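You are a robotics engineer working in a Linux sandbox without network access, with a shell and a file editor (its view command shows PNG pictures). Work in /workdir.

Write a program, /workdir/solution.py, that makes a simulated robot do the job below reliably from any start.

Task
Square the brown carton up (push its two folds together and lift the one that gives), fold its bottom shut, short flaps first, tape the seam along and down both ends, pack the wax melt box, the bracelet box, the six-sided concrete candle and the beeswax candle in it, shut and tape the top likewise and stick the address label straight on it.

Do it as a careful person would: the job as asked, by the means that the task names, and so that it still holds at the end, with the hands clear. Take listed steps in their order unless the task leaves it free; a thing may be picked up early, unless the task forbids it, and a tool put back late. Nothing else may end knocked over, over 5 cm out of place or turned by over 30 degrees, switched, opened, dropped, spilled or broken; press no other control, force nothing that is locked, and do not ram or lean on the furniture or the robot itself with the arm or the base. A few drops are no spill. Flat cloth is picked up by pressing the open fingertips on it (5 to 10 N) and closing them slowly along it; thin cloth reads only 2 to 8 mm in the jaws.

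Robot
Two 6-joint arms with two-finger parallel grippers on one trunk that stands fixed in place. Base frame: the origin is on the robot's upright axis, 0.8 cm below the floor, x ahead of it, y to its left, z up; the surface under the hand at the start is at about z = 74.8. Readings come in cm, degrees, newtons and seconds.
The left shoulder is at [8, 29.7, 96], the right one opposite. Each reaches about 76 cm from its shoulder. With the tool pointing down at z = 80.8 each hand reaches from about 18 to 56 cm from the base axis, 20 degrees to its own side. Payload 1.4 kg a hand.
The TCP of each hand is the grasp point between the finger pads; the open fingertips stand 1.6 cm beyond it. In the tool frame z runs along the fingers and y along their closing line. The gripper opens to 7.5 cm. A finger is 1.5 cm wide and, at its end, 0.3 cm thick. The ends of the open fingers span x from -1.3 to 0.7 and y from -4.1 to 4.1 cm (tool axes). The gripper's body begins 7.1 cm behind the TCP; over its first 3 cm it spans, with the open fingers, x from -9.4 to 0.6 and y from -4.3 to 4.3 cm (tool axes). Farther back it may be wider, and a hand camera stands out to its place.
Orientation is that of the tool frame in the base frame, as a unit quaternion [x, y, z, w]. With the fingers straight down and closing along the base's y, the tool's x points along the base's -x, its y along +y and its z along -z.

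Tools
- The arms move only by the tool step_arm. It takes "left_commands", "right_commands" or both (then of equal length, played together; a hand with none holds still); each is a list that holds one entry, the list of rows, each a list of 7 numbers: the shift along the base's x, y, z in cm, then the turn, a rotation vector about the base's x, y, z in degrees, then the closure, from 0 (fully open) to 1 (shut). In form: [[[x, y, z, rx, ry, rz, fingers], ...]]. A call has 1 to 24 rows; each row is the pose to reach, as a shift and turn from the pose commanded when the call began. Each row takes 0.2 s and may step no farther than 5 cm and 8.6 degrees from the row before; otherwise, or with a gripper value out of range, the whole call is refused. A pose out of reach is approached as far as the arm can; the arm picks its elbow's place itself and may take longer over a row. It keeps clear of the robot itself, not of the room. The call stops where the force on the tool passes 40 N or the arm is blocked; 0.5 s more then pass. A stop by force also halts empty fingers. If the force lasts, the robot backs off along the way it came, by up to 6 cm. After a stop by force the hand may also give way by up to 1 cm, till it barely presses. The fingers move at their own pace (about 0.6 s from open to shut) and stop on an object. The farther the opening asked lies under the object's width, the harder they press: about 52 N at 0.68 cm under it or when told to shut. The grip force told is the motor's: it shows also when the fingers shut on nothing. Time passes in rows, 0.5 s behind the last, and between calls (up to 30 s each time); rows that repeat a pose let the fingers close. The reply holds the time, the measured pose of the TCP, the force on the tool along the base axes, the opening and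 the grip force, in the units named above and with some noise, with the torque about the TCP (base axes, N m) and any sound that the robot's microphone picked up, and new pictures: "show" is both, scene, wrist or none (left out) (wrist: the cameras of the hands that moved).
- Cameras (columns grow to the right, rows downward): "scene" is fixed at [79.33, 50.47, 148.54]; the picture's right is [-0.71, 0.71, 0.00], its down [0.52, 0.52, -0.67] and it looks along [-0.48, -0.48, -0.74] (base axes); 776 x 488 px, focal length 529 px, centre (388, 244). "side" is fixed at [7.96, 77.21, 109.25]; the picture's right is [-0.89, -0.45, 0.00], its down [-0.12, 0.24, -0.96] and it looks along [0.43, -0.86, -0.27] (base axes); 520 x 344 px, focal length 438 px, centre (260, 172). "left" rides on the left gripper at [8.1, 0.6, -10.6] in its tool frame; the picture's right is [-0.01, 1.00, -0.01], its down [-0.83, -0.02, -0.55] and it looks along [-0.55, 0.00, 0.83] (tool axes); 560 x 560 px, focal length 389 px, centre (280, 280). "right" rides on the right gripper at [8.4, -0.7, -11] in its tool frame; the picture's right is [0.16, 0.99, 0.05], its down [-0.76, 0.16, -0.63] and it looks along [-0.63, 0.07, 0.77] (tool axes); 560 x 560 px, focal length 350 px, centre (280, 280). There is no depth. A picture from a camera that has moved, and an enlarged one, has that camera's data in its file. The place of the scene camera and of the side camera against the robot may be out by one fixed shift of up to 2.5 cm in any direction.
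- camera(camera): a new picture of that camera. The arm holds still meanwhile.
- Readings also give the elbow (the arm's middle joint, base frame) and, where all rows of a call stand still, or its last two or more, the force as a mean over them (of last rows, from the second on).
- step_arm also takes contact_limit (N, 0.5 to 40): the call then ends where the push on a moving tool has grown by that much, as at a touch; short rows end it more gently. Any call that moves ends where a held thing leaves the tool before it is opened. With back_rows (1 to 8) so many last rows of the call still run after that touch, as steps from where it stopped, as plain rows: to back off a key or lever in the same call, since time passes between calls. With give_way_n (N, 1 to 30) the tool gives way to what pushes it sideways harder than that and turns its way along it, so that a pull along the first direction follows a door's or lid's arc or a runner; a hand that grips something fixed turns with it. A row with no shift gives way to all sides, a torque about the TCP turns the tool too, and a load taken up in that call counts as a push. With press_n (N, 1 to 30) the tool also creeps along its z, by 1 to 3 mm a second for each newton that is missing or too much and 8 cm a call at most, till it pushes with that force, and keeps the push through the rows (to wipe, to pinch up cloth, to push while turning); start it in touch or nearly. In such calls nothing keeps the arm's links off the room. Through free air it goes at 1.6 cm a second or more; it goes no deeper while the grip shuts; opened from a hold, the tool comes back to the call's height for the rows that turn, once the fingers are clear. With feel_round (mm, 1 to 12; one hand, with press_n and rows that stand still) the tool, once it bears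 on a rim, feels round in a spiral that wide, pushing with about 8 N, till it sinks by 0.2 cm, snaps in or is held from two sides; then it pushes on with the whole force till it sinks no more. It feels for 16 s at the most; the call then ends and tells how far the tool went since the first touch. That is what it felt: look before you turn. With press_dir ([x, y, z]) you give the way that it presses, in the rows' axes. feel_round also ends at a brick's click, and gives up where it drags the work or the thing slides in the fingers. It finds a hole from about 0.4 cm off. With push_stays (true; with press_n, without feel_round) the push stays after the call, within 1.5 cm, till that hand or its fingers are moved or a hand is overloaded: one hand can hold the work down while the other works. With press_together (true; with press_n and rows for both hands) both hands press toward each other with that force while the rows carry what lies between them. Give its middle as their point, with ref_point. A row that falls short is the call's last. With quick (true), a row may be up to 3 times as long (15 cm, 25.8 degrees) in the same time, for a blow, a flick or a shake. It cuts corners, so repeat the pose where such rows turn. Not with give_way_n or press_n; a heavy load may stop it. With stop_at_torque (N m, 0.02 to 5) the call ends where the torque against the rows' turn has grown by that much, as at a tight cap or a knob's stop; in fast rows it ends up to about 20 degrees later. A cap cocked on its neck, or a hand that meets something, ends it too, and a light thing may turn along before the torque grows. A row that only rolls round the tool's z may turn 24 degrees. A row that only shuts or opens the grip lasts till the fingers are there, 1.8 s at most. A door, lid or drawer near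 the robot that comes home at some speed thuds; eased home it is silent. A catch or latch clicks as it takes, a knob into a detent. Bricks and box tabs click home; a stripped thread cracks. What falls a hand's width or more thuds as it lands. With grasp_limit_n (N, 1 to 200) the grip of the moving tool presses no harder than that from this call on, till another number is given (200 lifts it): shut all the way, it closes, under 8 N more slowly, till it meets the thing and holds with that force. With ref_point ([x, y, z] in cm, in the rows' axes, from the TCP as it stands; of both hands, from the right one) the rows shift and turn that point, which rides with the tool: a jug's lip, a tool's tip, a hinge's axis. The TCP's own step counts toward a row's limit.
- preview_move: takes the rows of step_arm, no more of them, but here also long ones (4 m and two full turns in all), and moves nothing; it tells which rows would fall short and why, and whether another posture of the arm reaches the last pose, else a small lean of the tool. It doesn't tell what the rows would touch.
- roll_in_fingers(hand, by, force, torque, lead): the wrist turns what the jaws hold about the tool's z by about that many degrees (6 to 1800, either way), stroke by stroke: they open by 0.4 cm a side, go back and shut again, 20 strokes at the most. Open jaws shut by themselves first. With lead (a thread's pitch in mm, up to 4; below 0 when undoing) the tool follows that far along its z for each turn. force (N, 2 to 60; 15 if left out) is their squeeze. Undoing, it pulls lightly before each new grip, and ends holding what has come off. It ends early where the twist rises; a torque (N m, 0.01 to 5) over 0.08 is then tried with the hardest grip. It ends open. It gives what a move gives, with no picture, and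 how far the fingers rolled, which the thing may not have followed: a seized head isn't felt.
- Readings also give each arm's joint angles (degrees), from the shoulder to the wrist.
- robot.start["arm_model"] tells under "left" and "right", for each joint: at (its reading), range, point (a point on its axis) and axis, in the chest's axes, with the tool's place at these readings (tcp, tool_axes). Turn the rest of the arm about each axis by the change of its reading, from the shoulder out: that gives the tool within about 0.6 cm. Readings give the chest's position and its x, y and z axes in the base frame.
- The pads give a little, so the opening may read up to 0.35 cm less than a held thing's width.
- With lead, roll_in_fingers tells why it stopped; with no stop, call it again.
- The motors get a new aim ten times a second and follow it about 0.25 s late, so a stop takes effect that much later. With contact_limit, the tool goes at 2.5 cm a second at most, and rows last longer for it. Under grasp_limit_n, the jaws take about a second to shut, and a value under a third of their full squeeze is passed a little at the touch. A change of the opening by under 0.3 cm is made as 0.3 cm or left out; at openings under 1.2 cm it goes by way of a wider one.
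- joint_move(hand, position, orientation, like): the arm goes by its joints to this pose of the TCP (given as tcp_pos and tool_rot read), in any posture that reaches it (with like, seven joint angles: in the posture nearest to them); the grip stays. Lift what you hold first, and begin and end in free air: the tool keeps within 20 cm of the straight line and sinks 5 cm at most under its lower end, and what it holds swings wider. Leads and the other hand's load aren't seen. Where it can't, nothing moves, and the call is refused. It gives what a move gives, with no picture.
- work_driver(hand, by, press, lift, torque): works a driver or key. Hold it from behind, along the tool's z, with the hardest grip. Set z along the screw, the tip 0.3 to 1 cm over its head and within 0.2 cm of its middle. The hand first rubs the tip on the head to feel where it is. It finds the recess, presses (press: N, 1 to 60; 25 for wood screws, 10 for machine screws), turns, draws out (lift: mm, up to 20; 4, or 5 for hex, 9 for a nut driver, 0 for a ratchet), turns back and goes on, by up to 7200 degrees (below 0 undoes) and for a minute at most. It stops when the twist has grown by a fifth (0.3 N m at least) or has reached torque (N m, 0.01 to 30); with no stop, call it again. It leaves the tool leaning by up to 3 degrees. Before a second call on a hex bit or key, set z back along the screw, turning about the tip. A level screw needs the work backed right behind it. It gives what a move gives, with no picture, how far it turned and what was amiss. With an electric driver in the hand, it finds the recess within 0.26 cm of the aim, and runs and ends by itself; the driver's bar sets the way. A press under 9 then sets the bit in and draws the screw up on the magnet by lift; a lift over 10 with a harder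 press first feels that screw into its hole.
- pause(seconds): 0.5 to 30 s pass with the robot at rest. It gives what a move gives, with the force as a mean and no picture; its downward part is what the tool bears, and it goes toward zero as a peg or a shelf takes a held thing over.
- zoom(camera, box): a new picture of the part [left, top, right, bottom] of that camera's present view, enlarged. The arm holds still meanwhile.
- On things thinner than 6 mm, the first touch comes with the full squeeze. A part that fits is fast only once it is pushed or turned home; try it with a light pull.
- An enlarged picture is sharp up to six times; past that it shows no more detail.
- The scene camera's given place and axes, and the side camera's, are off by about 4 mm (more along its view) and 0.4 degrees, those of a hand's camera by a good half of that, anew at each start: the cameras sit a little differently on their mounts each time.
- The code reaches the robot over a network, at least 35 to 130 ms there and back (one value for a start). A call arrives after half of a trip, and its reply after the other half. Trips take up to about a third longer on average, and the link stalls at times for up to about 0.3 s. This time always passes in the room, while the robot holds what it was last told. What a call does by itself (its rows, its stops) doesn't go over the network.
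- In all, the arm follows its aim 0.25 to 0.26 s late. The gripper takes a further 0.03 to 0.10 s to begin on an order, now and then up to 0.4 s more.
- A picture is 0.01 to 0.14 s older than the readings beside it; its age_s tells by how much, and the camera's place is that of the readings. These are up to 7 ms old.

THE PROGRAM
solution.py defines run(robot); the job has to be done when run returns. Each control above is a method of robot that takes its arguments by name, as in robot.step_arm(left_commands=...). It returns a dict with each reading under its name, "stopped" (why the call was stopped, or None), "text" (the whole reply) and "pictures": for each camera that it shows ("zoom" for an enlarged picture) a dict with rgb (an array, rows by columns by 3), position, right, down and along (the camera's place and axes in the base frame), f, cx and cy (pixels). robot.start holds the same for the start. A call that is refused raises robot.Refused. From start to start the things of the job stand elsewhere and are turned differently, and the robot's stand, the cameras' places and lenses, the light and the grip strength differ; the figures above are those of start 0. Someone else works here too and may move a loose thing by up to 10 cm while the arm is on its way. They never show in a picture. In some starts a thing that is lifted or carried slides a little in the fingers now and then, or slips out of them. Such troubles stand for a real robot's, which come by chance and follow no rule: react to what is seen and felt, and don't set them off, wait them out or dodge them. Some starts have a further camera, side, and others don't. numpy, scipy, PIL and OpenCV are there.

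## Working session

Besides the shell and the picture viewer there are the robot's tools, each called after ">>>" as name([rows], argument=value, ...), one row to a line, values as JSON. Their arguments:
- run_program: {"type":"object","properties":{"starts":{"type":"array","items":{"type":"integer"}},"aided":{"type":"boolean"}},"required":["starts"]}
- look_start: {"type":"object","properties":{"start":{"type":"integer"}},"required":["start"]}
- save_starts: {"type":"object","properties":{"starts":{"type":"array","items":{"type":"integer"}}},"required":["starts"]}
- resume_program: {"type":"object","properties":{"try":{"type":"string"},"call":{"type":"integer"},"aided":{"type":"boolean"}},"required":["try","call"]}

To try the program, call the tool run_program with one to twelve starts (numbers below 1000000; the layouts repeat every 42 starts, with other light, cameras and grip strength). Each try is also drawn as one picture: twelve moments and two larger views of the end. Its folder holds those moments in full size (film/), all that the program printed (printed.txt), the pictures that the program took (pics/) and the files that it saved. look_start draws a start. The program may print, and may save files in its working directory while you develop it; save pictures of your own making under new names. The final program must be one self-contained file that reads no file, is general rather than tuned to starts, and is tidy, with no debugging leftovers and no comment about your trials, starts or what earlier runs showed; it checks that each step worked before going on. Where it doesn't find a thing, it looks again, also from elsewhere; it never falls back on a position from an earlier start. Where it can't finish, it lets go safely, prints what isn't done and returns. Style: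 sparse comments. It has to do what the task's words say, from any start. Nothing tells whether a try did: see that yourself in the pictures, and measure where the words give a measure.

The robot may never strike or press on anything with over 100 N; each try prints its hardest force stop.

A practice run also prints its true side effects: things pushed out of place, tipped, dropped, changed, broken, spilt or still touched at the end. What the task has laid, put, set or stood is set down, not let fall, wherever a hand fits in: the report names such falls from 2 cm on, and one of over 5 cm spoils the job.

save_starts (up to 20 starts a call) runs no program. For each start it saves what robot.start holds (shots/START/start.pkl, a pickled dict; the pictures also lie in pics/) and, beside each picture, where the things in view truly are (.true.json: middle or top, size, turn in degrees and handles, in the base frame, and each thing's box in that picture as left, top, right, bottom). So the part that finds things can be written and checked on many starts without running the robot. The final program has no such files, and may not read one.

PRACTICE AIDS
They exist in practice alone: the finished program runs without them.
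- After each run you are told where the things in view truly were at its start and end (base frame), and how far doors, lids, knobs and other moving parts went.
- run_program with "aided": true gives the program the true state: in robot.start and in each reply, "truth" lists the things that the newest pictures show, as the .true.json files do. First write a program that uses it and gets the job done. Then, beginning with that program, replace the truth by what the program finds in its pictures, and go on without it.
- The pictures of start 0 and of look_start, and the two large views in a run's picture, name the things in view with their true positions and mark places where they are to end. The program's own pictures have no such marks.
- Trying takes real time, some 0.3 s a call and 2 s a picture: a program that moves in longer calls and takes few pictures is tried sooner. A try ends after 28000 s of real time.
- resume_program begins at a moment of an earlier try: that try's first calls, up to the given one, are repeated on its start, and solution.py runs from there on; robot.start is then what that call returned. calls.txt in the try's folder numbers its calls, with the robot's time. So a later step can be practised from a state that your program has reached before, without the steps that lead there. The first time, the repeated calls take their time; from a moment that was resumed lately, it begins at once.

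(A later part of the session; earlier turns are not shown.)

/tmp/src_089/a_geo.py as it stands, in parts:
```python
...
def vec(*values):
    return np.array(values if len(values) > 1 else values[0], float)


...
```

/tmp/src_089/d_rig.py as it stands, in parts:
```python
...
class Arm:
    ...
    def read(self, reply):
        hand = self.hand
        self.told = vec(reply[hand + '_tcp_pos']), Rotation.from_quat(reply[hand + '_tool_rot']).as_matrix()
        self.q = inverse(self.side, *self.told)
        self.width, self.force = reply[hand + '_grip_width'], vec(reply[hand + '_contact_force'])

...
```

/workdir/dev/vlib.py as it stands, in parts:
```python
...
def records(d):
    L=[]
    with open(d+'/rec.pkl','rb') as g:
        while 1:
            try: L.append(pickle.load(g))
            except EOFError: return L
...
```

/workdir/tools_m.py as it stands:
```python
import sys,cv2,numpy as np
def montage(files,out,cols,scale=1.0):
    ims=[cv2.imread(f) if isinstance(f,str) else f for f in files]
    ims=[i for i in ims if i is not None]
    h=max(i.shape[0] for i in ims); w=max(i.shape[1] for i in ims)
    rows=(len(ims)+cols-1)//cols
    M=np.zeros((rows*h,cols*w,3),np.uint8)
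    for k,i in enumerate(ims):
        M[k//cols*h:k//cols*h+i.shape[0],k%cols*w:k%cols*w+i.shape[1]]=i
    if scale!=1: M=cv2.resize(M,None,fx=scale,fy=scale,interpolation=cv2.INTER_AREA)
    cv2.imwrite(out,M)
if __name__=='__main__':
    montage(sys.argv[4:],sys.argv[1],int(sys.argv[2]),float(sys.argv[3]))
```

```bash
cd /workdir && cat dev/vlib.py; ls runs/092 | head -20; ls runs/092/*155* | head
```

```text
import pickle,sys,glob,time,os,json
sys.path.insert(0,'/workdir')
from tools_m import montage
for f in sorted(glob.glob('/workdir/src/[a-z]_*.py'))+['/workdir/dev/h.py']: exec(compile(open(f).read(),f,'exec'))
Rig.move=_move
def log(*a): print(DEV['n'],*a)
def bright(rgb):
    g=np.log(0.5)/np.log(np.clip(rgb.mean()/255,.1,.5)); return (255*(rgb[...,::-1]/255.)**g).astype(np.uint8)
def draw(v,shapes,tag='',screens=()):
    im=bright(v.rgb); im[~v.free]=im[~v.free]*[1,.6,.6]
    for shape in shapes:
        i,j,t=v.samples(shape,screens,5); V=corners(shape)
        for u in v.project(V[i]+t*(V[j]-V[i])): cv2.circle(im,tuple(int(a) for a in np.clip(u*8,-1e5,1e5)),7,(0,255,0),-1,cv2.LINE_AA,3)
    cv2.putText(im,tag,(5,25),0,.8,(0,255,255),2); return im
def crop(v,shape,size=380,pad=12,tag=''):
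    u=v.project(corners(shape)); c=(u.min(0)+u.max(0))/2; r=(u.max(0)-u.min(0)).max()/2+pad; k=size/2/r
    im=cv2.warpAffine(bright(v.rgb),np.array([[k,0,size/2-k*c[0]],[0,k,size/2-k*c[1]]]),(size,size),flags=cv2.INTER_CUBIC)
    i,j,t=v.samples(shape,(),7/k); V=corners(shape)
    for u in (v.project(V[i]+t*(V[j]-V[i]))-c)*k+size/2: cv2.circle(im,tuple(int(a) for a in np.clip(u*8,-1e5,1e5)),8,(0,255,0),-1,cv2.LINE_AA,3)
    cv2.putText(im,tag,(3,16),0,.5,(0,255,255),1); return im
def true_flat(T):
    C=T['brown carton']; c=vec(C['centre']); return vec(c[0],c[1],c[2]-.18,C['yaw'],2.1)
def records(d):
    L=[]
    with open(d+'/rec.pkl','rb') as g:
        while 1:
            try: L.append(pickle.load(g))
            except EOFError: return L
import functools
@functools.cache
def pic_files(d):
    F=sorted((f for f in glob.glob(d+'/pics/*.png') if '/000_' not in f),key=lambda f:int(os.path.basename(f).split('_')[0]))
    N=[x[0] for x in records(d) if x[1] in('camera','zoom')]; assert len(F)>=len(N),(len(F),len(N)); return dict(zip(N,F[len(F)-len(N):]))
class Fake:
    """Kinematic stand-in; with a run folder it replays that run's pictures and the readings before them."""
    Refused=KeyError
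    def __init__(s,start=None,d=None,after=0):
        s.d=d; s.start=start or (pickle.load(open(d+'/start.pkl','rb')) if not after else None); s.L=[x for x in records(d) if x[0]>after] if d else None; s.rig=None; s.truth={}
    def state(s):
        r={'stopped':None,'heard':'rip'}
        if s.L is not None:
            for n,tool,k,x in s.L:
                if tool in('camera','zoom'): break
                r.update({a:b for a,b in x.items() if a.startswith(('left_','right_'))})
        return r
    def step_arm(s,**k):
        r=s.state()
        for a in s.rig.arms:
            if a.hand+'_commands' in k:
                rows=vec(k[a.hand+'_commands'][0]); assert np.isfinite(rows).all() and len(rows)<=24
                if s.L is None:
                    r.update({a.hand+'_tcp_pos':a.order.p+rows[-1,:3],a.hand+'_tool_rot':Rotation.from_matrix(turn(rows[-1,3:6])@a.order.R).as_quat(),a.hand+'_grip_width':max(.03,7.5*(1-rows[-1,6])),a.hand+'_contact_force':ZERO})
        DEV['t']+=.2*len(rows)+.6; return r
    def pause(s,**k): return s.state()
    joint_move=pause
    def picture(s,name):
        if s.L is None: return {'pictures':{name:s.start['pictures']['scene' if name=='zoom' else name]}}
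        r=s.state()
        while s.L[0][1] not in('camera','zoom'): s.L.pop(0)
        n,tool,k,x=s.L.pop(0); DEV['n']=n
        for t in x.get('truth',[]): DEV['truth'][t['name']]=t; DEV['seen'][t['name']]=n
        return {**r,'pictures':{name:{**x['pictures'][name],'rgb':cv2.imread(pic_files(s.d)[n])[...,::-1].copy()}}}
    def camera(s,camera): return s.picture(camera)
    def zoom(s,**k): return s.picture('zoom')
def fake_job(**k):
    f=Fake(**k); j=Job(f); f.rig=j.rig; return j
def job_at(d,step):
    file=glob.glob(f'{d}/ck_{step}_*')[0]; f=Fake(d=d,after=int(os.path.basename(file).split('_')[2])); j=load_job(file,f); f.rig=j.rig; return j
def views_at(d,step,calls):
    """The job as of a checkpoint, and the views of the given picture calls."""
    j=job_at(d,step); V=[]; R=records(d)
    for c in calls:
        for n,tool,k,x in R:
            if n<c:
                for a in j.rig.arms:
                    if a.hand+'_tcp_pos' in x: a.read(x)
        j.rig.robot.L=[x for x in R if x[0]>=c]; n,tool,k,x=j.rig.robot.L[0]
        V.append(j.rig.scene(vec(45,0,80),20) if tool=='zoom' else j.rig.view(getattr(j,k['camera'])))
    return j,Vls: cannot access 'runs/092': No such file or directory
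ls: cannot access 'runs/092/*155*': No such file or directory
```

```bash
cd /workdir && ls runs | tail -14; cat dev/l.sh; grep -n "def roller_state" -A22 dev/h.py; for s in 154 153 148 125; do echo "#$s"; dev/l.sh 092 $s 6 8 200 | grep -E "inhand|roller \[1[45]\.[0-9] .* [23]\.[0-9]\] 3" | head -12;  dev/l.sh 092 $s 13 15 200 | grep -E "inhand|roller \[1[45]\.[0-9] .* [23]\.[0-9]\] 3" | head; done
```

```text
091_start144
091_start145
092_start125
092_start140
092_start147
092_start148
092_start149
092_start150
092_start152
092_start153
092_start154
092_start155
092_start156
092_start157
#!/bin/bash
# l.sh RUN START FROMSTEP [TOSTEP] [width]
awk "/== $3 /{p=1} /== ${4:-99} /{p=0} p" /workdir/runs/$1_start$2/log.txt | grep -v "^  File\|^    \|^$\|Traceback" | sed 's/  */ /g; s/\[ /[/g; s/ \]/]/g; s/, /,/g' | cut -c1-${5:-210}
24:def roller_state(j, grasp):
25-    if not DEV['truth']: return ()
26-    x = j.carton.x; S = spin(x[3]); o = x[:3] + (rim_height(x) + BOARD) * Z; G = j.right.pose()[1] @ grasp.R.T
27-    g = DEV['truth']['red tape gun']; hv = vec(g['handles'][0]) - g['centre']; p = 191 - np.degrees(np.arctan2(hv[2], -np.hypot(*hv[:2])))
28-    true = g['centre'] + spin(g['yaw']) @ turn(p * Y) @ turn(90 * X) @ ROLLER
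29-    c = DEV['truth']['brown carton']; yaw = x[3] + wrap(c['yaw'] - x[3], 180); T = spin(yaw); w = vec(c['centre'])
30-    oc = w - np.sign((w - x[:3]) @ S[:, 1]) * 7.675 * T[:, 1] + (TALL / 2 + BOARD) * Z
31-    return ((j.right.point(PAD + (ROLLER - grasp.point) @ grasp.R) - o) @ S).round(1), round(-np.degrees(np.arcsin(G[2, 0]))), 'true', ((true - oc) @ T).round(1), round(p), round(g['yaw'] - yaw), g['tilt'], 'f', push_estimate(j.right, PAD + (ROLLER - grasp.point) @ grasp.R, x[3])
32-def push_estimate(arm, by, yaw):
33-    nudged = arm.q + np.degrees(1e-4) * np.eye(6); J = (arm.point(by, nudged) - arm.point(by)) * 1e4
34-    tq = (inverse(arm.side, *arm.order[:2]) - arm.q) * JOINT_STIFFNESS
35-    if arm.weight: m = arm.load.mean(0); tq -= (arm.point(m, nudged) - arm.point(m))[:, 2] * 1e4 * arm.weight
36-    w = 1 / vec(150, 150, 150, 15, 15, 15)
37-    return (np.linalg.lstsq(J * w[:, None], tq * w, rcond=None)[0] @ spin(yaw)).round().astype(int)
38-class Recorder:
39-    def __init__(s, robot): s.r, s.start, s.Refused = robot, robot.start, robot.Refused
40-    def __getattr__(s, tool):
41-        def call(**k):
42-            r = getattr(s.r, tool)(**k); DEV['n'] += 1; DEV['t'] = r.get('time_s', DEV['t'])
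43-            for t in r.get('truth', []): DEV['truth'][t['name']] = t; DEV['seen'][t['name']] = DEV['n']
44-            slim = {**r, 'pictures': {c: {a: b for a, b in p.items() if a != 'rgb'} for c, p in r.get('pictures', {}).items()}}
45-            with open('rec.pkl', 'ab') as f: pickle.dump((DEV['n'], tool, k, slim), f)
46-            return r
#154
210 446s inhand tape gun 0.64 [-0. -0.1 -0. 0.1 -0.6 -0.6] ERR[-0. -0. 0.3] -31
212 448s roller [14.7 -0.5 3.4] 36 true [14.5 -0.5 3.3] 36 -2 88 f [1 2 -1] [0. 0.3 0.]
247 516s inhand tape gun 0.42 [0.2 -0. 0. -0. 4.7 -0.2] ERR[-0.3 0.6 0.2] 0
483 982s inhand tape gun 0.61 [-0. -0.2 -0. 0.1 -0.5 -0.8] ERR[-0.1 -0.2 0.3] -31
485 984s roller [14.8 -0.7 2.9] 37 true [14.9 -0.4 3.] 37 -2 88 f [0 1 0] [0. 0.4 0.]
520 1052s inhand tape gun 0.44 [0.1 -0.1 0.1 -0. 0.8 -1.5] ERR[-0.3 0.2 0.4] -2
#153
227 463s inhand tape gun 0.27 [0. -0. -0.1 -0. 7.2 0.2] ERR[2.4 0.4 -0.1] -38
229 466s roller [14.9 -0.8 3.4] 36 true [13.4 1.8 3.1] 37 4 91 f [1 2 -1] [0. 0.5 0.]
267 545s inhand tape gun 0.43 [0. -0.1 0. 0. 6.9 -0.2] ERR[0.3 -0.4 0.8] 15
309 638s inhand tape gun 0.23 [-0.2 -0.1 -0. 0. 5.3 -1.3] ERR[2. 0.5 -0.] -37
310 640s roller [14.8 -1. 3.5] 36 true [13.7 0.6 3.1] 37 2 90 f [1 3 -2] [0. 0.6 0.]
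398 811s inhand tape gun 0.27 [-0.3 -0.1 -0. -0.1 7. -0.9] ERR[0.9 2.5 -0.4] -17
399 813s roller [14.5 0.1 3.8] 36 true [11.7 -3.1 4.1] 36 -18 82 f [2 2 -3] [0. -0.1 0.]
435 884s inhand tape gun 0.55 [-0.2 -0.1 0.2 -0.2 -1.9 -0.7] ERR[0.1 -0.2 0.2] -7
476 962s inhand tape gun 0.23 [0.1 -0.1 -0. -0.1 11.8 -0.9] ERR[1.3 2.3 -0.4] -25
477 963s roller [14.2 -0.5 2.9] 38 true [12.3 -1.8 2.8] 38 -10 85 f [3 2 -1] [0. 0.3 0.]
515 1038s inhand tape gun 0.65 [0.1 -0.2 0.1 -0.1 -1.4 -0.9] ERR[0.5 -0.3 0.1] -12
539 1080s inhand tape gun 0.23 [-0.3 -0.7 0.1 -0.1 11. -2.1] ERR[1.3 1. -0.7] -33
839 1685s inhand tape gun 0.27 [0. -0.2 0.1 0.1 0.9 -0.3] ERR[1.8 0.5 -0.3] -38
841 1687s roller [14.5 -0.5 3.3] 37 true [13. -0.6 3.3] 37 -1 88 f [3 2 -2] [0. 0.3 0.]
877 1759s inhand tape gun 0.4 [0. -0.2 0.1 0.1 5.8 -0.6] ERR[0.9 -0.3 0.] -10
#148
267 565s inhand tape gun 0.6 [-0.2 -0.1 -0. 0.2 -0. -1.1] ERR[-0.1 -0.3 0.4] -30
269 567s roller [14.6 -0.7 3.] 37 true [14.6 -1. 2.4] 38 -2 88 f [2 2 -1] [0. 0.4 0.]
305 644s inhand tape gun 0.5 [0.3 0.1 0. -0.1 0. 0.5] ERR[-0.2 0.1 0.3] -1
540 1098s inhand tape gun 0.58 [-0.2 0. -0.2 0.3 1.5 0.2] ERR[-0.2 0.1 0.4] -33
542 1100s roller [14.5 0.3 3.6] 37 true [14.6 -0.4 3.2] 38 -1 89 f [2 1 -2] [0. -0.2 0.]
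577 1168s inhand tape gun 0.41 [0.1 0.1 0. -0. 0.7 -0.2] ERR[0. 0.2 -0.2] -1
607 1218s inhand tape gun 0.59 [-0.2 -0.1 0.1 0.1 -0.5 -0.5] ERR[-0.1 -0.2 0.4] -30
608 1219s roller [14.6 -0.7 3.3] 37 true [14.9 -0.6 3.1] 37 -3 88 f [3 3 -2] [0. 0.4 0.]
643 1290s inhand tape gun 0.51 [0.1 0.1 0.1 0. 0.5 0.2] ERR[-0. 0.3 0.5] -2
#125
204 433s inhand tape gun 0.56 [0. -0.1 -0.1 0.1 2.1 -0.3] ERR[-0.1 0.2 0.3] -33
206 436s roller [14.3 0.3 3.2] 37 true [14.5 -0.8 2.7] 37 -1 89 f [1 0 -1] [0. -0.2 0.]
241 507s inhand tape gun 0.38 [0.2 0.1 0. -0. 0.9 0.5] ERR[-0.3 -0. -0.1] 44
263 544s inhand tape gun 0.58 [-0. -0.2 -0. 0.1 1.2 -0.5] ERR[-0. -0. 0.2] -33
264 546s roller [14.5 -0.1 3.1] 37 true [14.8 -0.2 2.7] 36 -1 88 f [1 1 -1] [0. 0.1 0.]
299 619s inhand tape gun 0.34 [0.2 0.2 0. -0. 1.3 0.6] ERR[-0.2 0.1 -0.] -45
549 1130s inhand tape gun 0.58 [0.1 -0.1 -0.1 0. 1.6 -0.3] ERR[-0.1 0.2 0.2] -35
551 1133s roller [14.5 -0.2 3.] 37 true [14.8 -0.4 2.6] 37 0 89 f [2 1 -1] [0. 0.1 0.]
586 1206s inhand tape gun 0.56 [0.3 0.2 0. -0.4 0.4 0.6] ERR[-0.3 -0.1 -0.] -44
```

```bash
cd /workdir && cat > /tmp/a.py <<'E'
exec(open('/workdir/dev/vlib.py').read())
def show(d,a,b):
    for n,tool,k,x in records(d):
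        if a<=n<=b and 'right_tcp_pos' in x:
            g=[t for t in x.get('truth',[]) if 'gun' in t['name']]
            R=Rotation.from_quat(x['right_tool_rot']).as_matrix(); p=vec(x['right_tcp_pos'])
            s=''
            if g: g=g[0]; s=f"c{((vec(g['centre'])-p)@R).round(1)} h{((vec(g['handles'][0])-p)@R).round(1)} tilt {g.get('tilt')}"
            print(n,tool,len(k.get('right_commands',[[]])[0]),round(x['time_s'],1),p.round(1),'down in tool',(-R[2]).round(2),x['right_grip_width'],x['right_grip_force'],s)
for d,a,b in (('092_start154',200,212),('092_start153',217,229),('092_start153',300,310),('092_start153',388,399),('092_start155',520,531),('092_start156',234,243)):
    print(d); show('runs/'+d,a,b)
E
python3 /tmp/a.py; grep -n "GUN_PARTS\b" -B8 -A10 src/c_models.py | head -60
```

```text
092_start154
201 step_arm 24 430.0 [ 31.9 -42.2  81.3] down in tool [ 0.68 -0.01  0.73] 4.97 0.0 c[-1.   2.   7.9] h[5.9 0.2 1.5] tilt 0
203 step_arm 8 433.2 [ 32.  -42.2  75.9] down in tool [ 0.69 -0.02  0.72] 4.97 0.1 c[-4.6  1.9  4. ] h[ 2.1  0.1 -2.5] tilt 0
205 step_arm 1 434.3 [ 32.  -42.3  75.9] down in tool [ 0.69 -0.02  0.73] 2.18 55.0 c[-4.6  1.8  4. ] h[ 2.1 -0.1 -2.5] tilt 0
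206 step_arm 6 436.1 [ 32.2 -42.3  81.7] down in tool [ 0.68 -0.03  0.73] 2.18 54.5 c[-4.5  1.8  4. ] h[ 2.2 -0.2 -2.4] tilt 1
207 step_arm 24 442.3 [ 52.6 -16.1 107. ] down in tool [-0.03 -0.71  0.71] 2.18 55.4 c[-5.   1.5  3.9] h[ 1.9 -0.4 -2.5] tilt 59
208 step_arm 16 446.1 [ 48.5  -1.  110.1] down in tool [-0.41 -0.81  0.41] 2.18 54.9 c[-5.1  1.5  3.8] h[ 1.8 -0.3 -2.6] tilt 88
211 pause 0 447.6 [ 48.5  -1.  110.1] down in tool [-0.41 -0.81  0.41] 2.18 54.8 c[-5.1  1.5  3.7] h[ 1.8 -0.3 -2.6] tilt 88
212 step_arm 2 448.5 [ 48.5  -1.1 110. ] down in tool [-0.42 -0.81  0.42] 2.18 55.0 c[-5.   1.5  3.8] h[ 1.8 -0.3 -2.5] tilt 88
092_start153
217 step_arm 24 445.0 [ 32.7 -35.6  85.2] down in tool [0.64 0.35 0.68] 5.04 0.0 c[-0.3 -4.3 14.7] h[ 4.7 -0.1  7.9] tilt 0
218 step_arm 8 447.2 [ 30.3 -42.8  83. ] down in tool [ 0.69 -0.2   0.7 ] 5.04 0.0 c[ 0.6 -0.2  8.1] h[ 7.  -2.   1.3] tilt 0
220 step_arm 8 450.5 [ 30.1 -42.8  77.6] down in tool [ 0.69 -0.21  0.7 ] 5.04 0.0 c[-3.   1.   4.3] h[ 3.3 -0.8 -2.5] tilt 0
222 step_arm 1 451.7 [ 30.2 -42.8  77.6] down in tool [ 0.69 -0.21  0.7 ] 2.18 50.9 c[-3.   0.9  4.3] h[ 3.3 -1.1 -2.5] tilt 0
223 step_arm 6 453.5 [ 30.1 -42.5  83.3] down in tool [ 0.67 -0.21  0.72] 2.18 50.7 c[-2.6  1.   4.5] h[ 3.6 -0.8 -2.3] tilt 2
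224 step_arm 24 459.3 [ 51.6 -12.3 117.6] down in tool [-0.21 -0.81  0.55] 2.18 51.0 c[-6.1 -2.   7.3] h[ 0.  -2.3  0.1] tilt 74
225 step_arm 15 462.9 [ 50.3  -0.2 112.4] down in tool [-0.27 -0.88  0.38] 2.18 51.3 c[-4.6 -1.5  4.3] h[ 1.4 -1.8 -3.1] tilt 91
228 pause 0 464.5 [ 50.3  -0.2 112.4] down in tool [-0.26 -0.89  0.38] 2.18 51.1 c[-4.6 -1.5  4.3] h[ 1.4 -1.7 -3.1] tilt 91
229 step_arm 2 465.5 [ 50.3  -0.2 112.4] down in tool [-0.26 -0.89  0.38] 2.18 50.9 c[-4.6 -1.5  4.3] h[ 1.4 -1.7 -3.1] tilt 91
092_start153
301 step_arm 8 622.6 [ 29.7 -43.2  77.4] down in tool [ 0.67 -0.21  0.71] 4.98 0.1 c[-3.3  0.9  4.1] h[ 3.1 -1.  -2.5] tilt 0
303 step_arm 1 623.9 [ 29.7 -43.2  77.4] down in tool [ 0.67 -0.21  0.71] 2.18 51.1 c[-3.3  0.9  4.1] h[ 3.1 -1.  -2.5] tilt 0
304 step_arm 6 625.8 [ 29.6 -43.1  83.3] down in tool [ 0.67 -0.21  0.72] 2.18 50.6 c[-3.   1.   4.4] h[ 3.5 -0.9 -2.4] tilt 1
305 step_arm 24 631.9 [ 49.5 -20.2 123. ] down in tool [-0.23 -0.87  0.43] 2.18 51.1 c[-6.1 -2.4  7.7] h[ 0.2 -2.7  0.6] tilt 78
306 step_arm 24 637.2 [ 51.   -0.4 112.5] down in tool [-0.26 -0.89  0.38] 2.18 50.8 c[-4.9 -1.6  4. ] h[ 1.1 -1.9 -3.3] tilt 90
307 step_arm 1 638.0 [ 51.   -0.4 112.4] down in tool [-0.26 -0.89  0.38] 2.18 50.4 c[-5.  -1.6  4. ] h[ 1.1 -1.8 -3.3] tilt 90
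310 step_arm 2 639.5 [ 51.   -0.4 112.4] down in tool [-0.26 -0.89  0.38] 2.18 51.1 c[-5.  -1.6  4. ] h[ 1.1 -1.8 -3.3] tilt 90
092_start153
389 step_arm 23 796.3 [ 23.8 -24.6  82.2] down in tool [ 0.46 -0.1   0.88] 5.04 0.1 c[-4.7 -0.1  8.5] h[ 3.6 -0.8  4. ] tilt 0
391 step_arm 8 799.7 [ 23.7 -24.8  76.5] down in tool [ 0.48 -0.06  0.88] 5.04 0.1 c[-7.1  0.8  3.5] h[ 1.2 -0.2 -1.1] tilt 0
393 step_arm 1 800.9 [ 24.1 -25.1  76.6] down in tool [ 0.49 -0.07  0.87] 2.19 50.6 c[-7.   1.8  3.5] h[ 1.  -0.3 -1.2] tilt 6
394 step_arm 6 802.7 [ 23.4 -24.5  82.6] down in tool [ 0.46 -0.11  0.88] 2.18 51.3 c[-6.8  1.2  3.8] h[ 1.1 -0.6 -1.1] tilt 4
395 step_arm 24 809.1 [ 47.3  -7.3 119.4] down in tool [-0.16 -0.91  0.37] 2.18 50.8 c[-6.2 -1.3  2.7] h[ 1.6 -1.6 -2.6] tilt 78
396 step_arm 7 811.0 [ 48.7  -2.2 112.6] down in tool [-0.28 -0.89  0.37] 2.18 50.6 c[-6.2 -1.2  2.2] h[ 1.7 -1.3 -3.1] tilt 82
399 step_arm 2 812.6 [ 48.7  -2.2 112.6] down in tool [-0.27 -0.89  0.37] 2.18 51.1 c[-6.2 -1.2  2.2] h[ 1.7 -1.4 -3.1] tilt 82
092_start155
520 step_arm 19 1045.8 [ 39.3 -31.6  81. ] down in tool [ 0.69 -0.02  0.72] 5.01 0.1 c[-1.1  1.7  8.1] h[ 5.6 -0.2  1.7] tilt 0
522 step_arm 8 1049.2 [ 39.6 -31.8  75.5] down in tool [ 0.69 -0.03  0.72] 5.01 0.1 c[-4.6  1.7  4. ] h[ 2.  -0.3 -2.4] tilt 0
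524 step_arm 1 1050.6 [ 39.5 -31.9  75.5] down in tool [ 0.7  -0.03  0.72] 2.18 57.5 c[-4.6  1.8  3.9] h[ 2.  -0.2 -2.5] tilt 0
525 step_arm 6 1052.4 [ 40.  -32.1  81.7] down in tool [ 0.71 -0.05  0.7 ] 2.13 57.7 c[-0.7  1.5  6.2] h[ 4.7 -0.5 -1.3] tilt 8
526 step_arm 24 1058.2 [ 52.   -6.9 113.5] down in tool [-0.03 -0.88  0.47] 2.13 57.7 c[-0.7  1.   6.2] h[ 3.8 -0.8 -2. ] tilt 75
527 step_arm 10 1060.8 [ 48.9  -0.7 102.1] down in tool [-0.39 -0.81  0.44] 2.13 58.0 c[-0.9  1.4  5.8] h[ 3.7 -0.4 -2.4] tilt 95
530 pause 0 1062.4 [ 48.9  -0.7 102.1] down in tool [-0.39 -0.81  0.44] 2.13 57.8 c[-0.8  1.4  5.8] h[ 3.8 -0.5 -2.4] tilt 95
531 step_arm 2 1063.3 [ 48.9  -0.7 102.1] down in tool [-0.39 -0.81  0.44] 2.13 58.3 c[-0.8  1.4  5.8] h[ 3.8 -0.5 -2.4] tilt 95
092_start156
235 step_arm 8 483.3 [ 43.1 -41.   76.6] down in tool [0.67 0.01 0.74] 4.99 0.0 c[-5.   1.6  3.3] h[ 1.8 -0.6 -2.9] tilt 0
236 step_arm 1 484.4 [ 43.1 -41.   76.5] down in tool [0.67 0.01 0.74] 2.18 53.8 c[-5.2  1.6  3.2] h[ 1.8 -0.4 -3. ] tilt 0
237 step_arm 7 486.4 [ 43.5 -41.2  82.8] down in tool [0.69 0.   0.73] 2.15 54.4 c[-2.   1.5  4.9] h[ 4.6 -0.4 -1.6] tilt 1
238 step_arm 24 492.4 [ 40.2  -1.4 115.3] down in tool [ 0.2  -0.82  0.54] 2.15 54.1 c[-1.2  2.1  5.2] h[ 4.9  0.  -1.8] tilt 58
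239 step_arm 8 494.5 [ 47.7  -2.  110.4] down in tool [-0.42 -0.79  0.45] 2.15 53.8 c[-1.   1.7  5.2] h[ 5.  -0.4 -1.8] tilt 89
242 pause 0 496.1 [ 47.7  -2.  110.5] down in tool [-0.42 -0.79  0.45] 2.15 54.0 c[-1.   1.7  5.2] h[ 5.  -0.4 -1.8] tilt 90
243 step_arm 2 497.0 [ 47.7  -2.  110.5] down in tool [-0.42 -0.79  0.45] 2.15 54.4 c[-1.   1.7  5.2] h[ 5.  -0.4 -1.8] tilt 90
89-def hex_parts(length, width, height):
90-    return [column(0, 0, length / 2, 0, height, 6), column(0, 0, .415 * width, height, height + .01, 6)]
91-
92-
93-def pillar_parts(_, width, height):
94-    return [column(0, 0, width / 2, 0, height, 16)]
95-
96-
97:GUN_PARTS = [column(3.7, .87, 5.36, -2.45, 2.35, 24), column(3.7, .87, 3.68, 2.4, 2.45, 20),
98-             column(3.7, .87, 1.5, 2.7, 2.75, 10), column(*ROLLER[:2], ROLLER_RADIUS, -2.4, 2.5, 10),
99-             cuboid(-15.1, -2.3, -2.9, -.92, -1.58, 1.25)]
100-SIDE_PLATE = prism(vec((-3.55, 2.1, -2.9), (-3.55, -3.4, -2.9), (15.45, -4.9, -2.9), (6.85, 2.1, -2.9)), .2 * Z)
101-HANDLE_END = prism(vec([vec(-14.87, -1.9 + .55 * np.sign(cos(a)), 1.05 * np.sign(sin(a))) + .45 * vec(0, cos(a), sin(a))
102-                        for a in np.add.outer(range(0, 360, 90), (1, 45, 89)).flat]), -.09 * X)
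```

```bash
cd /workdir && cat src/d_rig.py
```

```text
# ---------------------------------------------------------------- the robot

# How far the truth may lie from the readings: joint zeros, TCP shift, base tilt, camera shift, camera turn.
ARM_ERROR = vec(.6, .6, .8, 3.2, 2.2, 3., .3, .3, .3, .4, .4, .4, .25, .25, .4, .25, .25, .25)
SCENE_ERROR = vec(1.4, 1.4, 1.4, .4, .4, .4)
VIEW_SPREAD = vec(.15, .15, .15, .3, .3, .3)
LEANS = np.stack(grid(*[range(-18, 19, 3)] * 3), -1)
Order = namedtuple('Order', 'p R grip')


def lack(value, wanted):
    """A cost that is 0 where the value is ample and 3 where it is nil."""
    return 3 * np.maximum(0, 1 - value / wanted) ** 2


def told_place(picture):
    return vec(picture['position']), np.column_stack([picture[key] for key in ('right', 'down', 'along')])


def row_named(text):
    return int(re.search(r'row (\d+)', text)[1])


class Arm:
    """Translates between true poses on one side and readings and orders on the other."""

    def __init__(self, hand, start):
        self.hand, self.side = hand, 1 if hand == 'left' else -1
        self.error = 0 * ARM_ERROR
        self.read(start)
        p, R = self.told
        self.order, self.adrift, self.idle = Order(p, R, 0), False, False
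        eye, axes = told_place(start['pictures'][hand])
        self.mount = (eye - p) @ R, R.T @ axes
        self.let_go()

    def read(self, reply):
        hand = self.hand
        self.told = vec(reply[hand + '_tcp_pos']), Rotation.from_quat(reply[hand + '_tool_rot']).as_matrix()
        self.q = inverse(self.side, *self.told)
        self.width, self.force = reply[hand + '_grip_width'], vec(reply[hand + '_contact_force'])

    def carry(self, shape, weight=0.):
        p, R = self.pose()
        self.load, self.weight = (corners(shape) - p) @ R, weight

    def let_go(self):
        self.load, self.weight = np.zeros((0, 3)), 0.

    def assume(self, error):
        """The TCP's shift is that in the middle of the work space, which fixes the shift of the base."""
        middle = vec(43, 27 * self.side, 92)
        self.error = error.copy()
        self.error[6:9] += middle + error[6:9] - self.point(ZERO, inverse(self.side, middle, frame(-Z, Y)))

    def true(self, points):
        return (points - shoulder(self.side)) @ turn(-self.error[9:12]) + shoulder(self.side) + self.error[6:9]

    def pose(self, q=None):
        p, R, _ = skeleton(self.side, (self.q if q is None else q) + self.error[:6])
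        return self.true(p), turn(self.error[9:12]) @ R

    def point(self, by=TIP, q=None):
        p, R = self.pose(q)
        return p + R @ by

    def camera(self, q=None):
        p, R = self.pose(q)
        offset, axes = twisted(self.mount, self.error[12:])
        return p + R @ offset, R @ axes

    def joints(self, point, R, by=TIP):
        """The joint readings at which the tool's point `by` truly is at the given point."""
        tilt, base = turn(self.error[9:12]), shoulder(self.side)
        return inverse(self.side, (point - R @ by - base - self.error[6:9]) @ tilt + base, tilt.T @ R) - self.error[:6]

    def at(self, q, grip=None):
        return Order(*skeleton(self.side, np.clip(q, JOINT_LOW - 3.5, JOINT_HIGH + 3.5))[:2], grip)

    def to(self, point, R, grip=None, force=ZERO, by=TIP):
        """The order under which the soft joints bear the load and push with the force at that pose."""
        q = self.joints(point, R, by)
        if margin(q) < -2:
            options = self.joints(point, turn(LEANS) @ R, by)
            q = options[np.argmin(norm(LEANS, axis=1) - 5 * np.minimum(margin(options), -2))]
        nudged = q + np.degrees(1e-4) * np.eye(6)
        torque = (self.point(by, nudged) - self.point(by, q)) @ force
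        if self.weight:
            middle = self.load.mean(0)
            torque += (self.point(middle, nudged) - self.point(middle, q))[:, 2] * self.weight
        return self.at(q + 1e4 * torque / JOINT_STIFFNESS, grip)

    def shifted(self, shift, grip=None):
        return Order(self.order.p + shift, self.order.R, grip)

    def balls(self, q=None, opening=None):
        """Spheres that cover the sagging load, the hand and the arm; the last six are the upper arm."""
        p, R, (motor, knuckle, elbow, root) = skeleton(self.side, (self.q if q is None else q) + self.error[:6])
        local = np.vstack([np.insert(self.load, 3, self.weight / 2, 1), hand_balls(self.width if opening is None else opening)])
        links = [motor, *np.linspace(knuckle, elbow, 7), *np.linspace(elbow, root, 7)[1:]]
        centres = np.concatenate([p[..., None, :] + local[:, :3] @ np.swapaxes(R, -1, -2), np.stack(links, -2)], -2)
        return self.true(centres), np.r_[local[:, 3], [4.4] * len(links)]

    def distance(self, centres, radii):
        """From one set of spheres, or from each of many."""
        own, sizes = self.balls()
        gaps = np.full(centres.shape[:-1], 99.)
        near = ((centres > own.min(0) - 16) & (centres < own.max(0) + 16)).all(-1)
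        gaps[near] = (cdist(centres[near], own) - sizes).min(1)
        return (gaps - radii).min(-1)


class Rig:
    """Moves both arms clear of the obstacles and takes pictures."""

    BODY = [cuboid(-20, 16.3, -42, 42, 60, 89.3), column(-3, 0, 6, 89, 170, 6)]
    WALLS = [cuboid(-60, 90, 78, 99, 60, 170), cuboid(-60, 90, -99, -78, 60, 170)]

    def __init__(self, robot, obstacles):
        self.robot, self.obstacles = robot, obstacles
        self.left, self.right = self.arms = [Arm(hand, robot.start) for hand in ('left', 'right')]
        self.scene_picture, self.scene_error = robot.start['pictures']['scene'], 0 * SCENE_ERROR
        self.random, self.attempt, self.heard = np.random.default_rng(0), 0, ''
        self.body_margin = 0

    @property
    def troubles(self):
        return Failed, ValueError, self.robot.Refused

    def other(self, arm):
        return self.right if arm is self.left else self.left

    def call(self, tool, **arguments):
        reply = getattr(self.robot, tool)(**arguments)
        for arm in self.arms:
            if arm.hand + '_tcp_pos' in reply:
                arm.read(reply)
        self.heard += str(reply.get('heard', ''))
        return reply

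    def wait(self, seconds):
        self.call('pause', seconds=seconds)

    def move(self, paths, speed=3., swing=7., rest=1, **options):
        """Plays the arms' lists of orders together, at so many cm and degrees a row."""
        rows = {arm: [arm.order] for arm in paths}
        for arm in paths:
            arm.idle = False
        for goals in zip(*paths.values()):
            legs = [(own, own[-1], goal, turn_of(goal.R @ own[-1].R.T)) for own, goal in zip(rows.values(), goals)]
            count = 1 + int(max(max(norm(b.p - a.p) / speed, norm(w) / swing) for _, a, b, w in legs))
            for own, a, b, w in legs:
                own += [Order(a.p + f * (b.p - a.p), turn(f * w) @ a.R, a.grip if b.grip is None else b.grip)
                        for f in np.arange(1, count + 1) / count]
        rows = {arm: own[1:] + own[-1:] * rest for arm, own in rows.items()}
        shortfall = 0
        while any(rows.values()):
            waiting = {arm: arm.told for arm in self.arms if arm not in rows}
            reply = self.call('step_arm', **options, **{
                arm.hand + '_commands': [[np.r_[p - arm.order.p, turn_of(R @ arm.order.R.T), grip].tolist()
                                          for p, R, grip in own[:24]]] for arm, own in rows.items()})
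            stop, short, done = reply['stopped'], ''.join(reply[key] for key in reply if 'out of reach' in key), 24
            if stop and 'measured' in stop:
                for arm, told in waiting.items():
                    arm.order, arm.adrift = Order(*told, arm.order.grip), True
            if stop and 'left the tool' in stop and not any(len(arm.load) for arm in rows):
                for arm, own in rows.items():
                    arm.order, arm.adrift = Order(*arm.told, own[:24][-1].grip), True
                return self.move({arm: own[row_named(stop) - 1:] for arm, own in rows.items()}, speed, swing, 0, **options)
            if short and not stop:
                done, shortfall = row_named(short), shortfall + 1
                stop = short if shortfall > 3 else None
            for arm, own in rows.items():
                arm.order = Order(*arm.told, own[:24][-1].grip) if stop else own[:done][-1]
                arm.adrift |= bool(stop or short) or 'press_n' in options
            if stop:
                self.body_margin += .8 * ('body' in short)
                raise Failed(stop)
            rows = {arm: own[done:] for arm, own in rows.items()}

    def grip(self, arm, closure, force=200):
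        self.move({arm: [arm.shifted(ZERO, closure)]}, rest=0, grasp_limit_n=force)

    def gap(self, arm, q, opening=None, shape=None, alone=False):
        """Clearance of one or many postures from the obstacles and the other arm."""
        centres, radii = arm.balls(q, opening)
        shape = self.WALLS + (self.obstacles() if shape is None else shape)
        gap = np.minimum(clearance(centres[..., :-6, :], radii[:-6], shape),
                         clearance(centres[..., :-6, :], radii[:-6] + self.body_margin, self.BODY))
        camera, upper_arm = centres[..., -15:-14, :], centres[..., -7:, :]
        gap = np.minimum(gap, norm(camera - upper_arm, axis=-1).min(-1) - 7)
        return gap if alone else np.minimum(gap, self.other(arm).distance(centres, radii) - 2)

    def make_way(self, arm, orders):
        """Takes the other hand away if it has only been looking and the orders lead near it."""
        other = self.other(arm)
        if other.idle and min(other.distance(*arm.balls(inverse(arm.side, *order[:2]))) for order in orders) < 7:
            self.stand_by(other)

    def choose(self, series, cost, room=2.5, **options):
        """Index and flaw of the best of many series of postures: cheap, clear of things, off the joints' ends."""
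        series = {arm: q.reshape(len(cost), -1, 6) for arm, q in series.items()}
        flaw = sum(lack(margin(q).min(1), 10) for q in series.values())
        cost = cost + self.random.uniform(0, self.attempt / 2, len(cost))
        best, total = None, np.inf
        for batch in np.array_split(np.argsort(cost + flaw), 1 + len(cost) // 60):
            if (cost + flaw)[batch[0]] >= total:
                break
            for arm, q in series.items():
                flaw[batch] += lack(self.gap(arm, q[batch], **options).min(1), room)
            k = batch[np.argmin((cost + flaw)[batch])]
            if (cost + flaw)[k] < total:
                best, total = k, (cost + flaw)[k]
        return best, flaw[best]

    def route(self, arm, start, goal, opening, count=8):
        """Postures from start to goal, by a roadmap whose links are checked as they are needed."""
        ends, weights = vec(start, goal), vec(1, 1, 1, .6, .6, .4)
        tight = self.gap(arm, ends, opening)

        def shortfall(q):
            need = np.minimum((tight + .1 * cdist(q * weights, ends * weights)).min(1), 3) - .5
            return np.maximum(0, need - self.gap(arm, q, opening))

        p, R = arm.pose(ends)
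        nodes = [arm.joints(p + up * Z - back * R[..., 2], R, ZERO) for up in (0, 5, 12) for back in (0, 5, 12)][1:]
        nodes += [middle + self.random.normal(0, size, (count, 6)) / weights
                  for middle in (start, goal, ends.mean(0)) for size in (8, 18, 35)]
        nodes = np.vstack(nodes)
        nodes = np.vstack([ends, nodes[(margin(nodes) > 3) & (shortfall(nodes) == 0)]])
        lengths = cdist(nodes * weights, nodes * weights)
        costs, lacks = lengths + 10, {}
        while True:
            before = shortest_path(costs, indices=1, return_predecessors=True)[1]
            way = [0]
            while way[-1] != 1:
                way.append(before[way[-1]])
            links = [tuple(sorted(link)) for link in zip(way, way[1:])]
            if all(link in lacks for link in links):
                break
            for i, j in set(links) - set(lacks):
                lacks[i, j] = shortfall(np.linspace(nodes[i], nodes[j], 3 + int(lengths[i, j] / 3))).max()
                costs[i, j] = costs[j, i] = costs[i, j] + 200 * lacks[i, j]
        worst = max(lacks[link] for link in links)
        log(*['tight route', worst, tight, count] * int(worst > .7))
        if worst > .7 and count < 40:
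            return self.route(arm, start, goal, opening, count + 16)
        if worst > 2.2:
            raise Failed(f'no free way for the {arm.hand} arm')
        return nodes[way]

    def travel(self, arm, order, pace=1.):
        """Takes the arm through free air to the order."""
        if arm.adrift:
            with suppress(self.robot.Refused):
                self.call('joint_move', hand=arm.hand, position=arm.order.p.tolist(),
                          orientation=Rotation.from_matrix(arm.order.R).as_quat().tolist())
                arm.adrift = False
        opening = arm.width if order.grip is None else max(arm.width, 7.5 * (1 - order.grip))
        way = self.route(arm, inverse(arm.side, *arm.order[:2]), inverse(arm.side, *order[:2]), opening)
        orders = []
        for a, b in zip(way, way[1:]):
            p, R, _ = skeleton(arm.side, np.linspace(a, b, 11))
            rate = max(norm(np.diff(p, axis=0), axis=1).max() / 4.4, norm(turn_of(R[1:] @ R[:-1].mT), axis=1).max() / 8)
            orders += [arm.at(q, order.grip) for q in np.linspace(a, b, 2 + int(10 * rate / pace))]
        self.move({arm: orders[1:]}, 4.8, 8.4)

    def stand_by(self, arm):
        """Puts the hand up at its own side, out of the other one's way and of the scene camera's sight."""
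        swing, eye = arm.side * np.arange(30, 91, 10), told_place(self.scene_picture)[0]
        q = arm.joints(shoulder(arm.side) + 25 * toward(swing) + 5 * Z, leaning(25, swing, swing))
        centres, radii = arm.balls(q, 7.5)
        sights = unit(np.stack(grid(range(32, 62, 6), range(-18, 22, 6), (76, 88)), -1) - eye)
        hiding = (norm(np.cross(sights[:, None, None], centres - eye), axis=-1) < radii + 1).any(-1).mean(0)
        order = arm.at(q[np.argmin(hiding + abs(swing) / 500)])
        if norm(order.p - arm.order.p) > 2:
            self.travel(arm, order)

    def masks(self, riding=None):
        result = []
        for arm in self.arms:
            centres, radii = (values[len(arm.load):] for values in arm.balls())
            result.append((centres, radii * 1.3 + .1 if arm is riding else radii + .6))
        return result

    def view(self, arm):
        picture = self.call('camera', camera=arm.hand)['pictures'][arm.hand]
        view, q = View(picture, arm.camera(), VIEW_SPREAD, self.masks(arm)), arm.q
        view.locate = lambda: arm.camera(q)
        return view

    def scene(self, target, radius):
        """The scene camera's view of a ball round the target."""
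        whole = self.scene_picture

        def locate():
            return twisted(told_place(whole), self.scene_error)

        d = (target - locate()[0]) @ locate()[1]
        size = vec(whole['rgb'].shape[1::-1])
        half = size / 2 * np.clip(2 * radius * whole['f'] / d[2] / size[1], .2, 1)
        middle = np.clip(size / 2 + whole['f'] * d[:2] / d[2], half, size - half)
        box = np.r_[middle - half, middle + half].round().astype(int).tolist()
        view = View(self.call('zoom', camera='scene', box=box)['pictures']['zoom'], locate(),
                    vec(.3, .3, .3, .05, .05, .05), self.masks())
        view.locate = locate
        return view

    def look(self, arm, target, distance=32., slope=55., bearing=None, unlike=()):
        """A hand camera's view of the target, from about that far, that steeply and along that bearing."""
        count = 4000
        far, steep = distance * self.random.uniform(.75, 1.5, count), slope + self.random.uniform(-25, 25, count)
        ahead = heading(target - shoulder(arm.side)) + self.random.normal(0, 70, count)
        sight = toward(ahead) * cos(steep)[:, None] - np.outer(sin(steep), Z)
        eyes = target - far[:, None] * sight
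        R = frame(sight, self.random.normal(size=(count, 3))) @ turn(-13 * X) @ arm.mount[1].T
        q = arm.joints(eyes, R, arm.mount[0])
        cost = norm(q - arm.q, axis=1) / 70 + (4 * np.log(far / distance)) ** 2 + ((steep - slope) / 20) ** 2
        if bearing is not None:
            cost += (wrap(ahead - bearing) / 35) ** 2
        for earlier in unlike:
            cost += 6 * np.exp(-norm(q - earlier, axis=1) / 70)
        centres, radii = self.other(arm).balls()
        along = np.clip(sight @ (target - centres).T, 8, far[:, None])
        beside = norm(target - centres - along[..., None] * sight[:, None], axis=2) - radii
        cost += np.maximum(0, 7 - beside.min(1)) / 2
        best, flaw = self.choose({arm: q}, cost, room=4)
        if flaw > 2:
            raise Failed(f'the {arm.hand} camera finds no viewpoint')
        self.travel(arm, arm.at(q[best]))
        arm.idle = True
        return self.view(arm)
```

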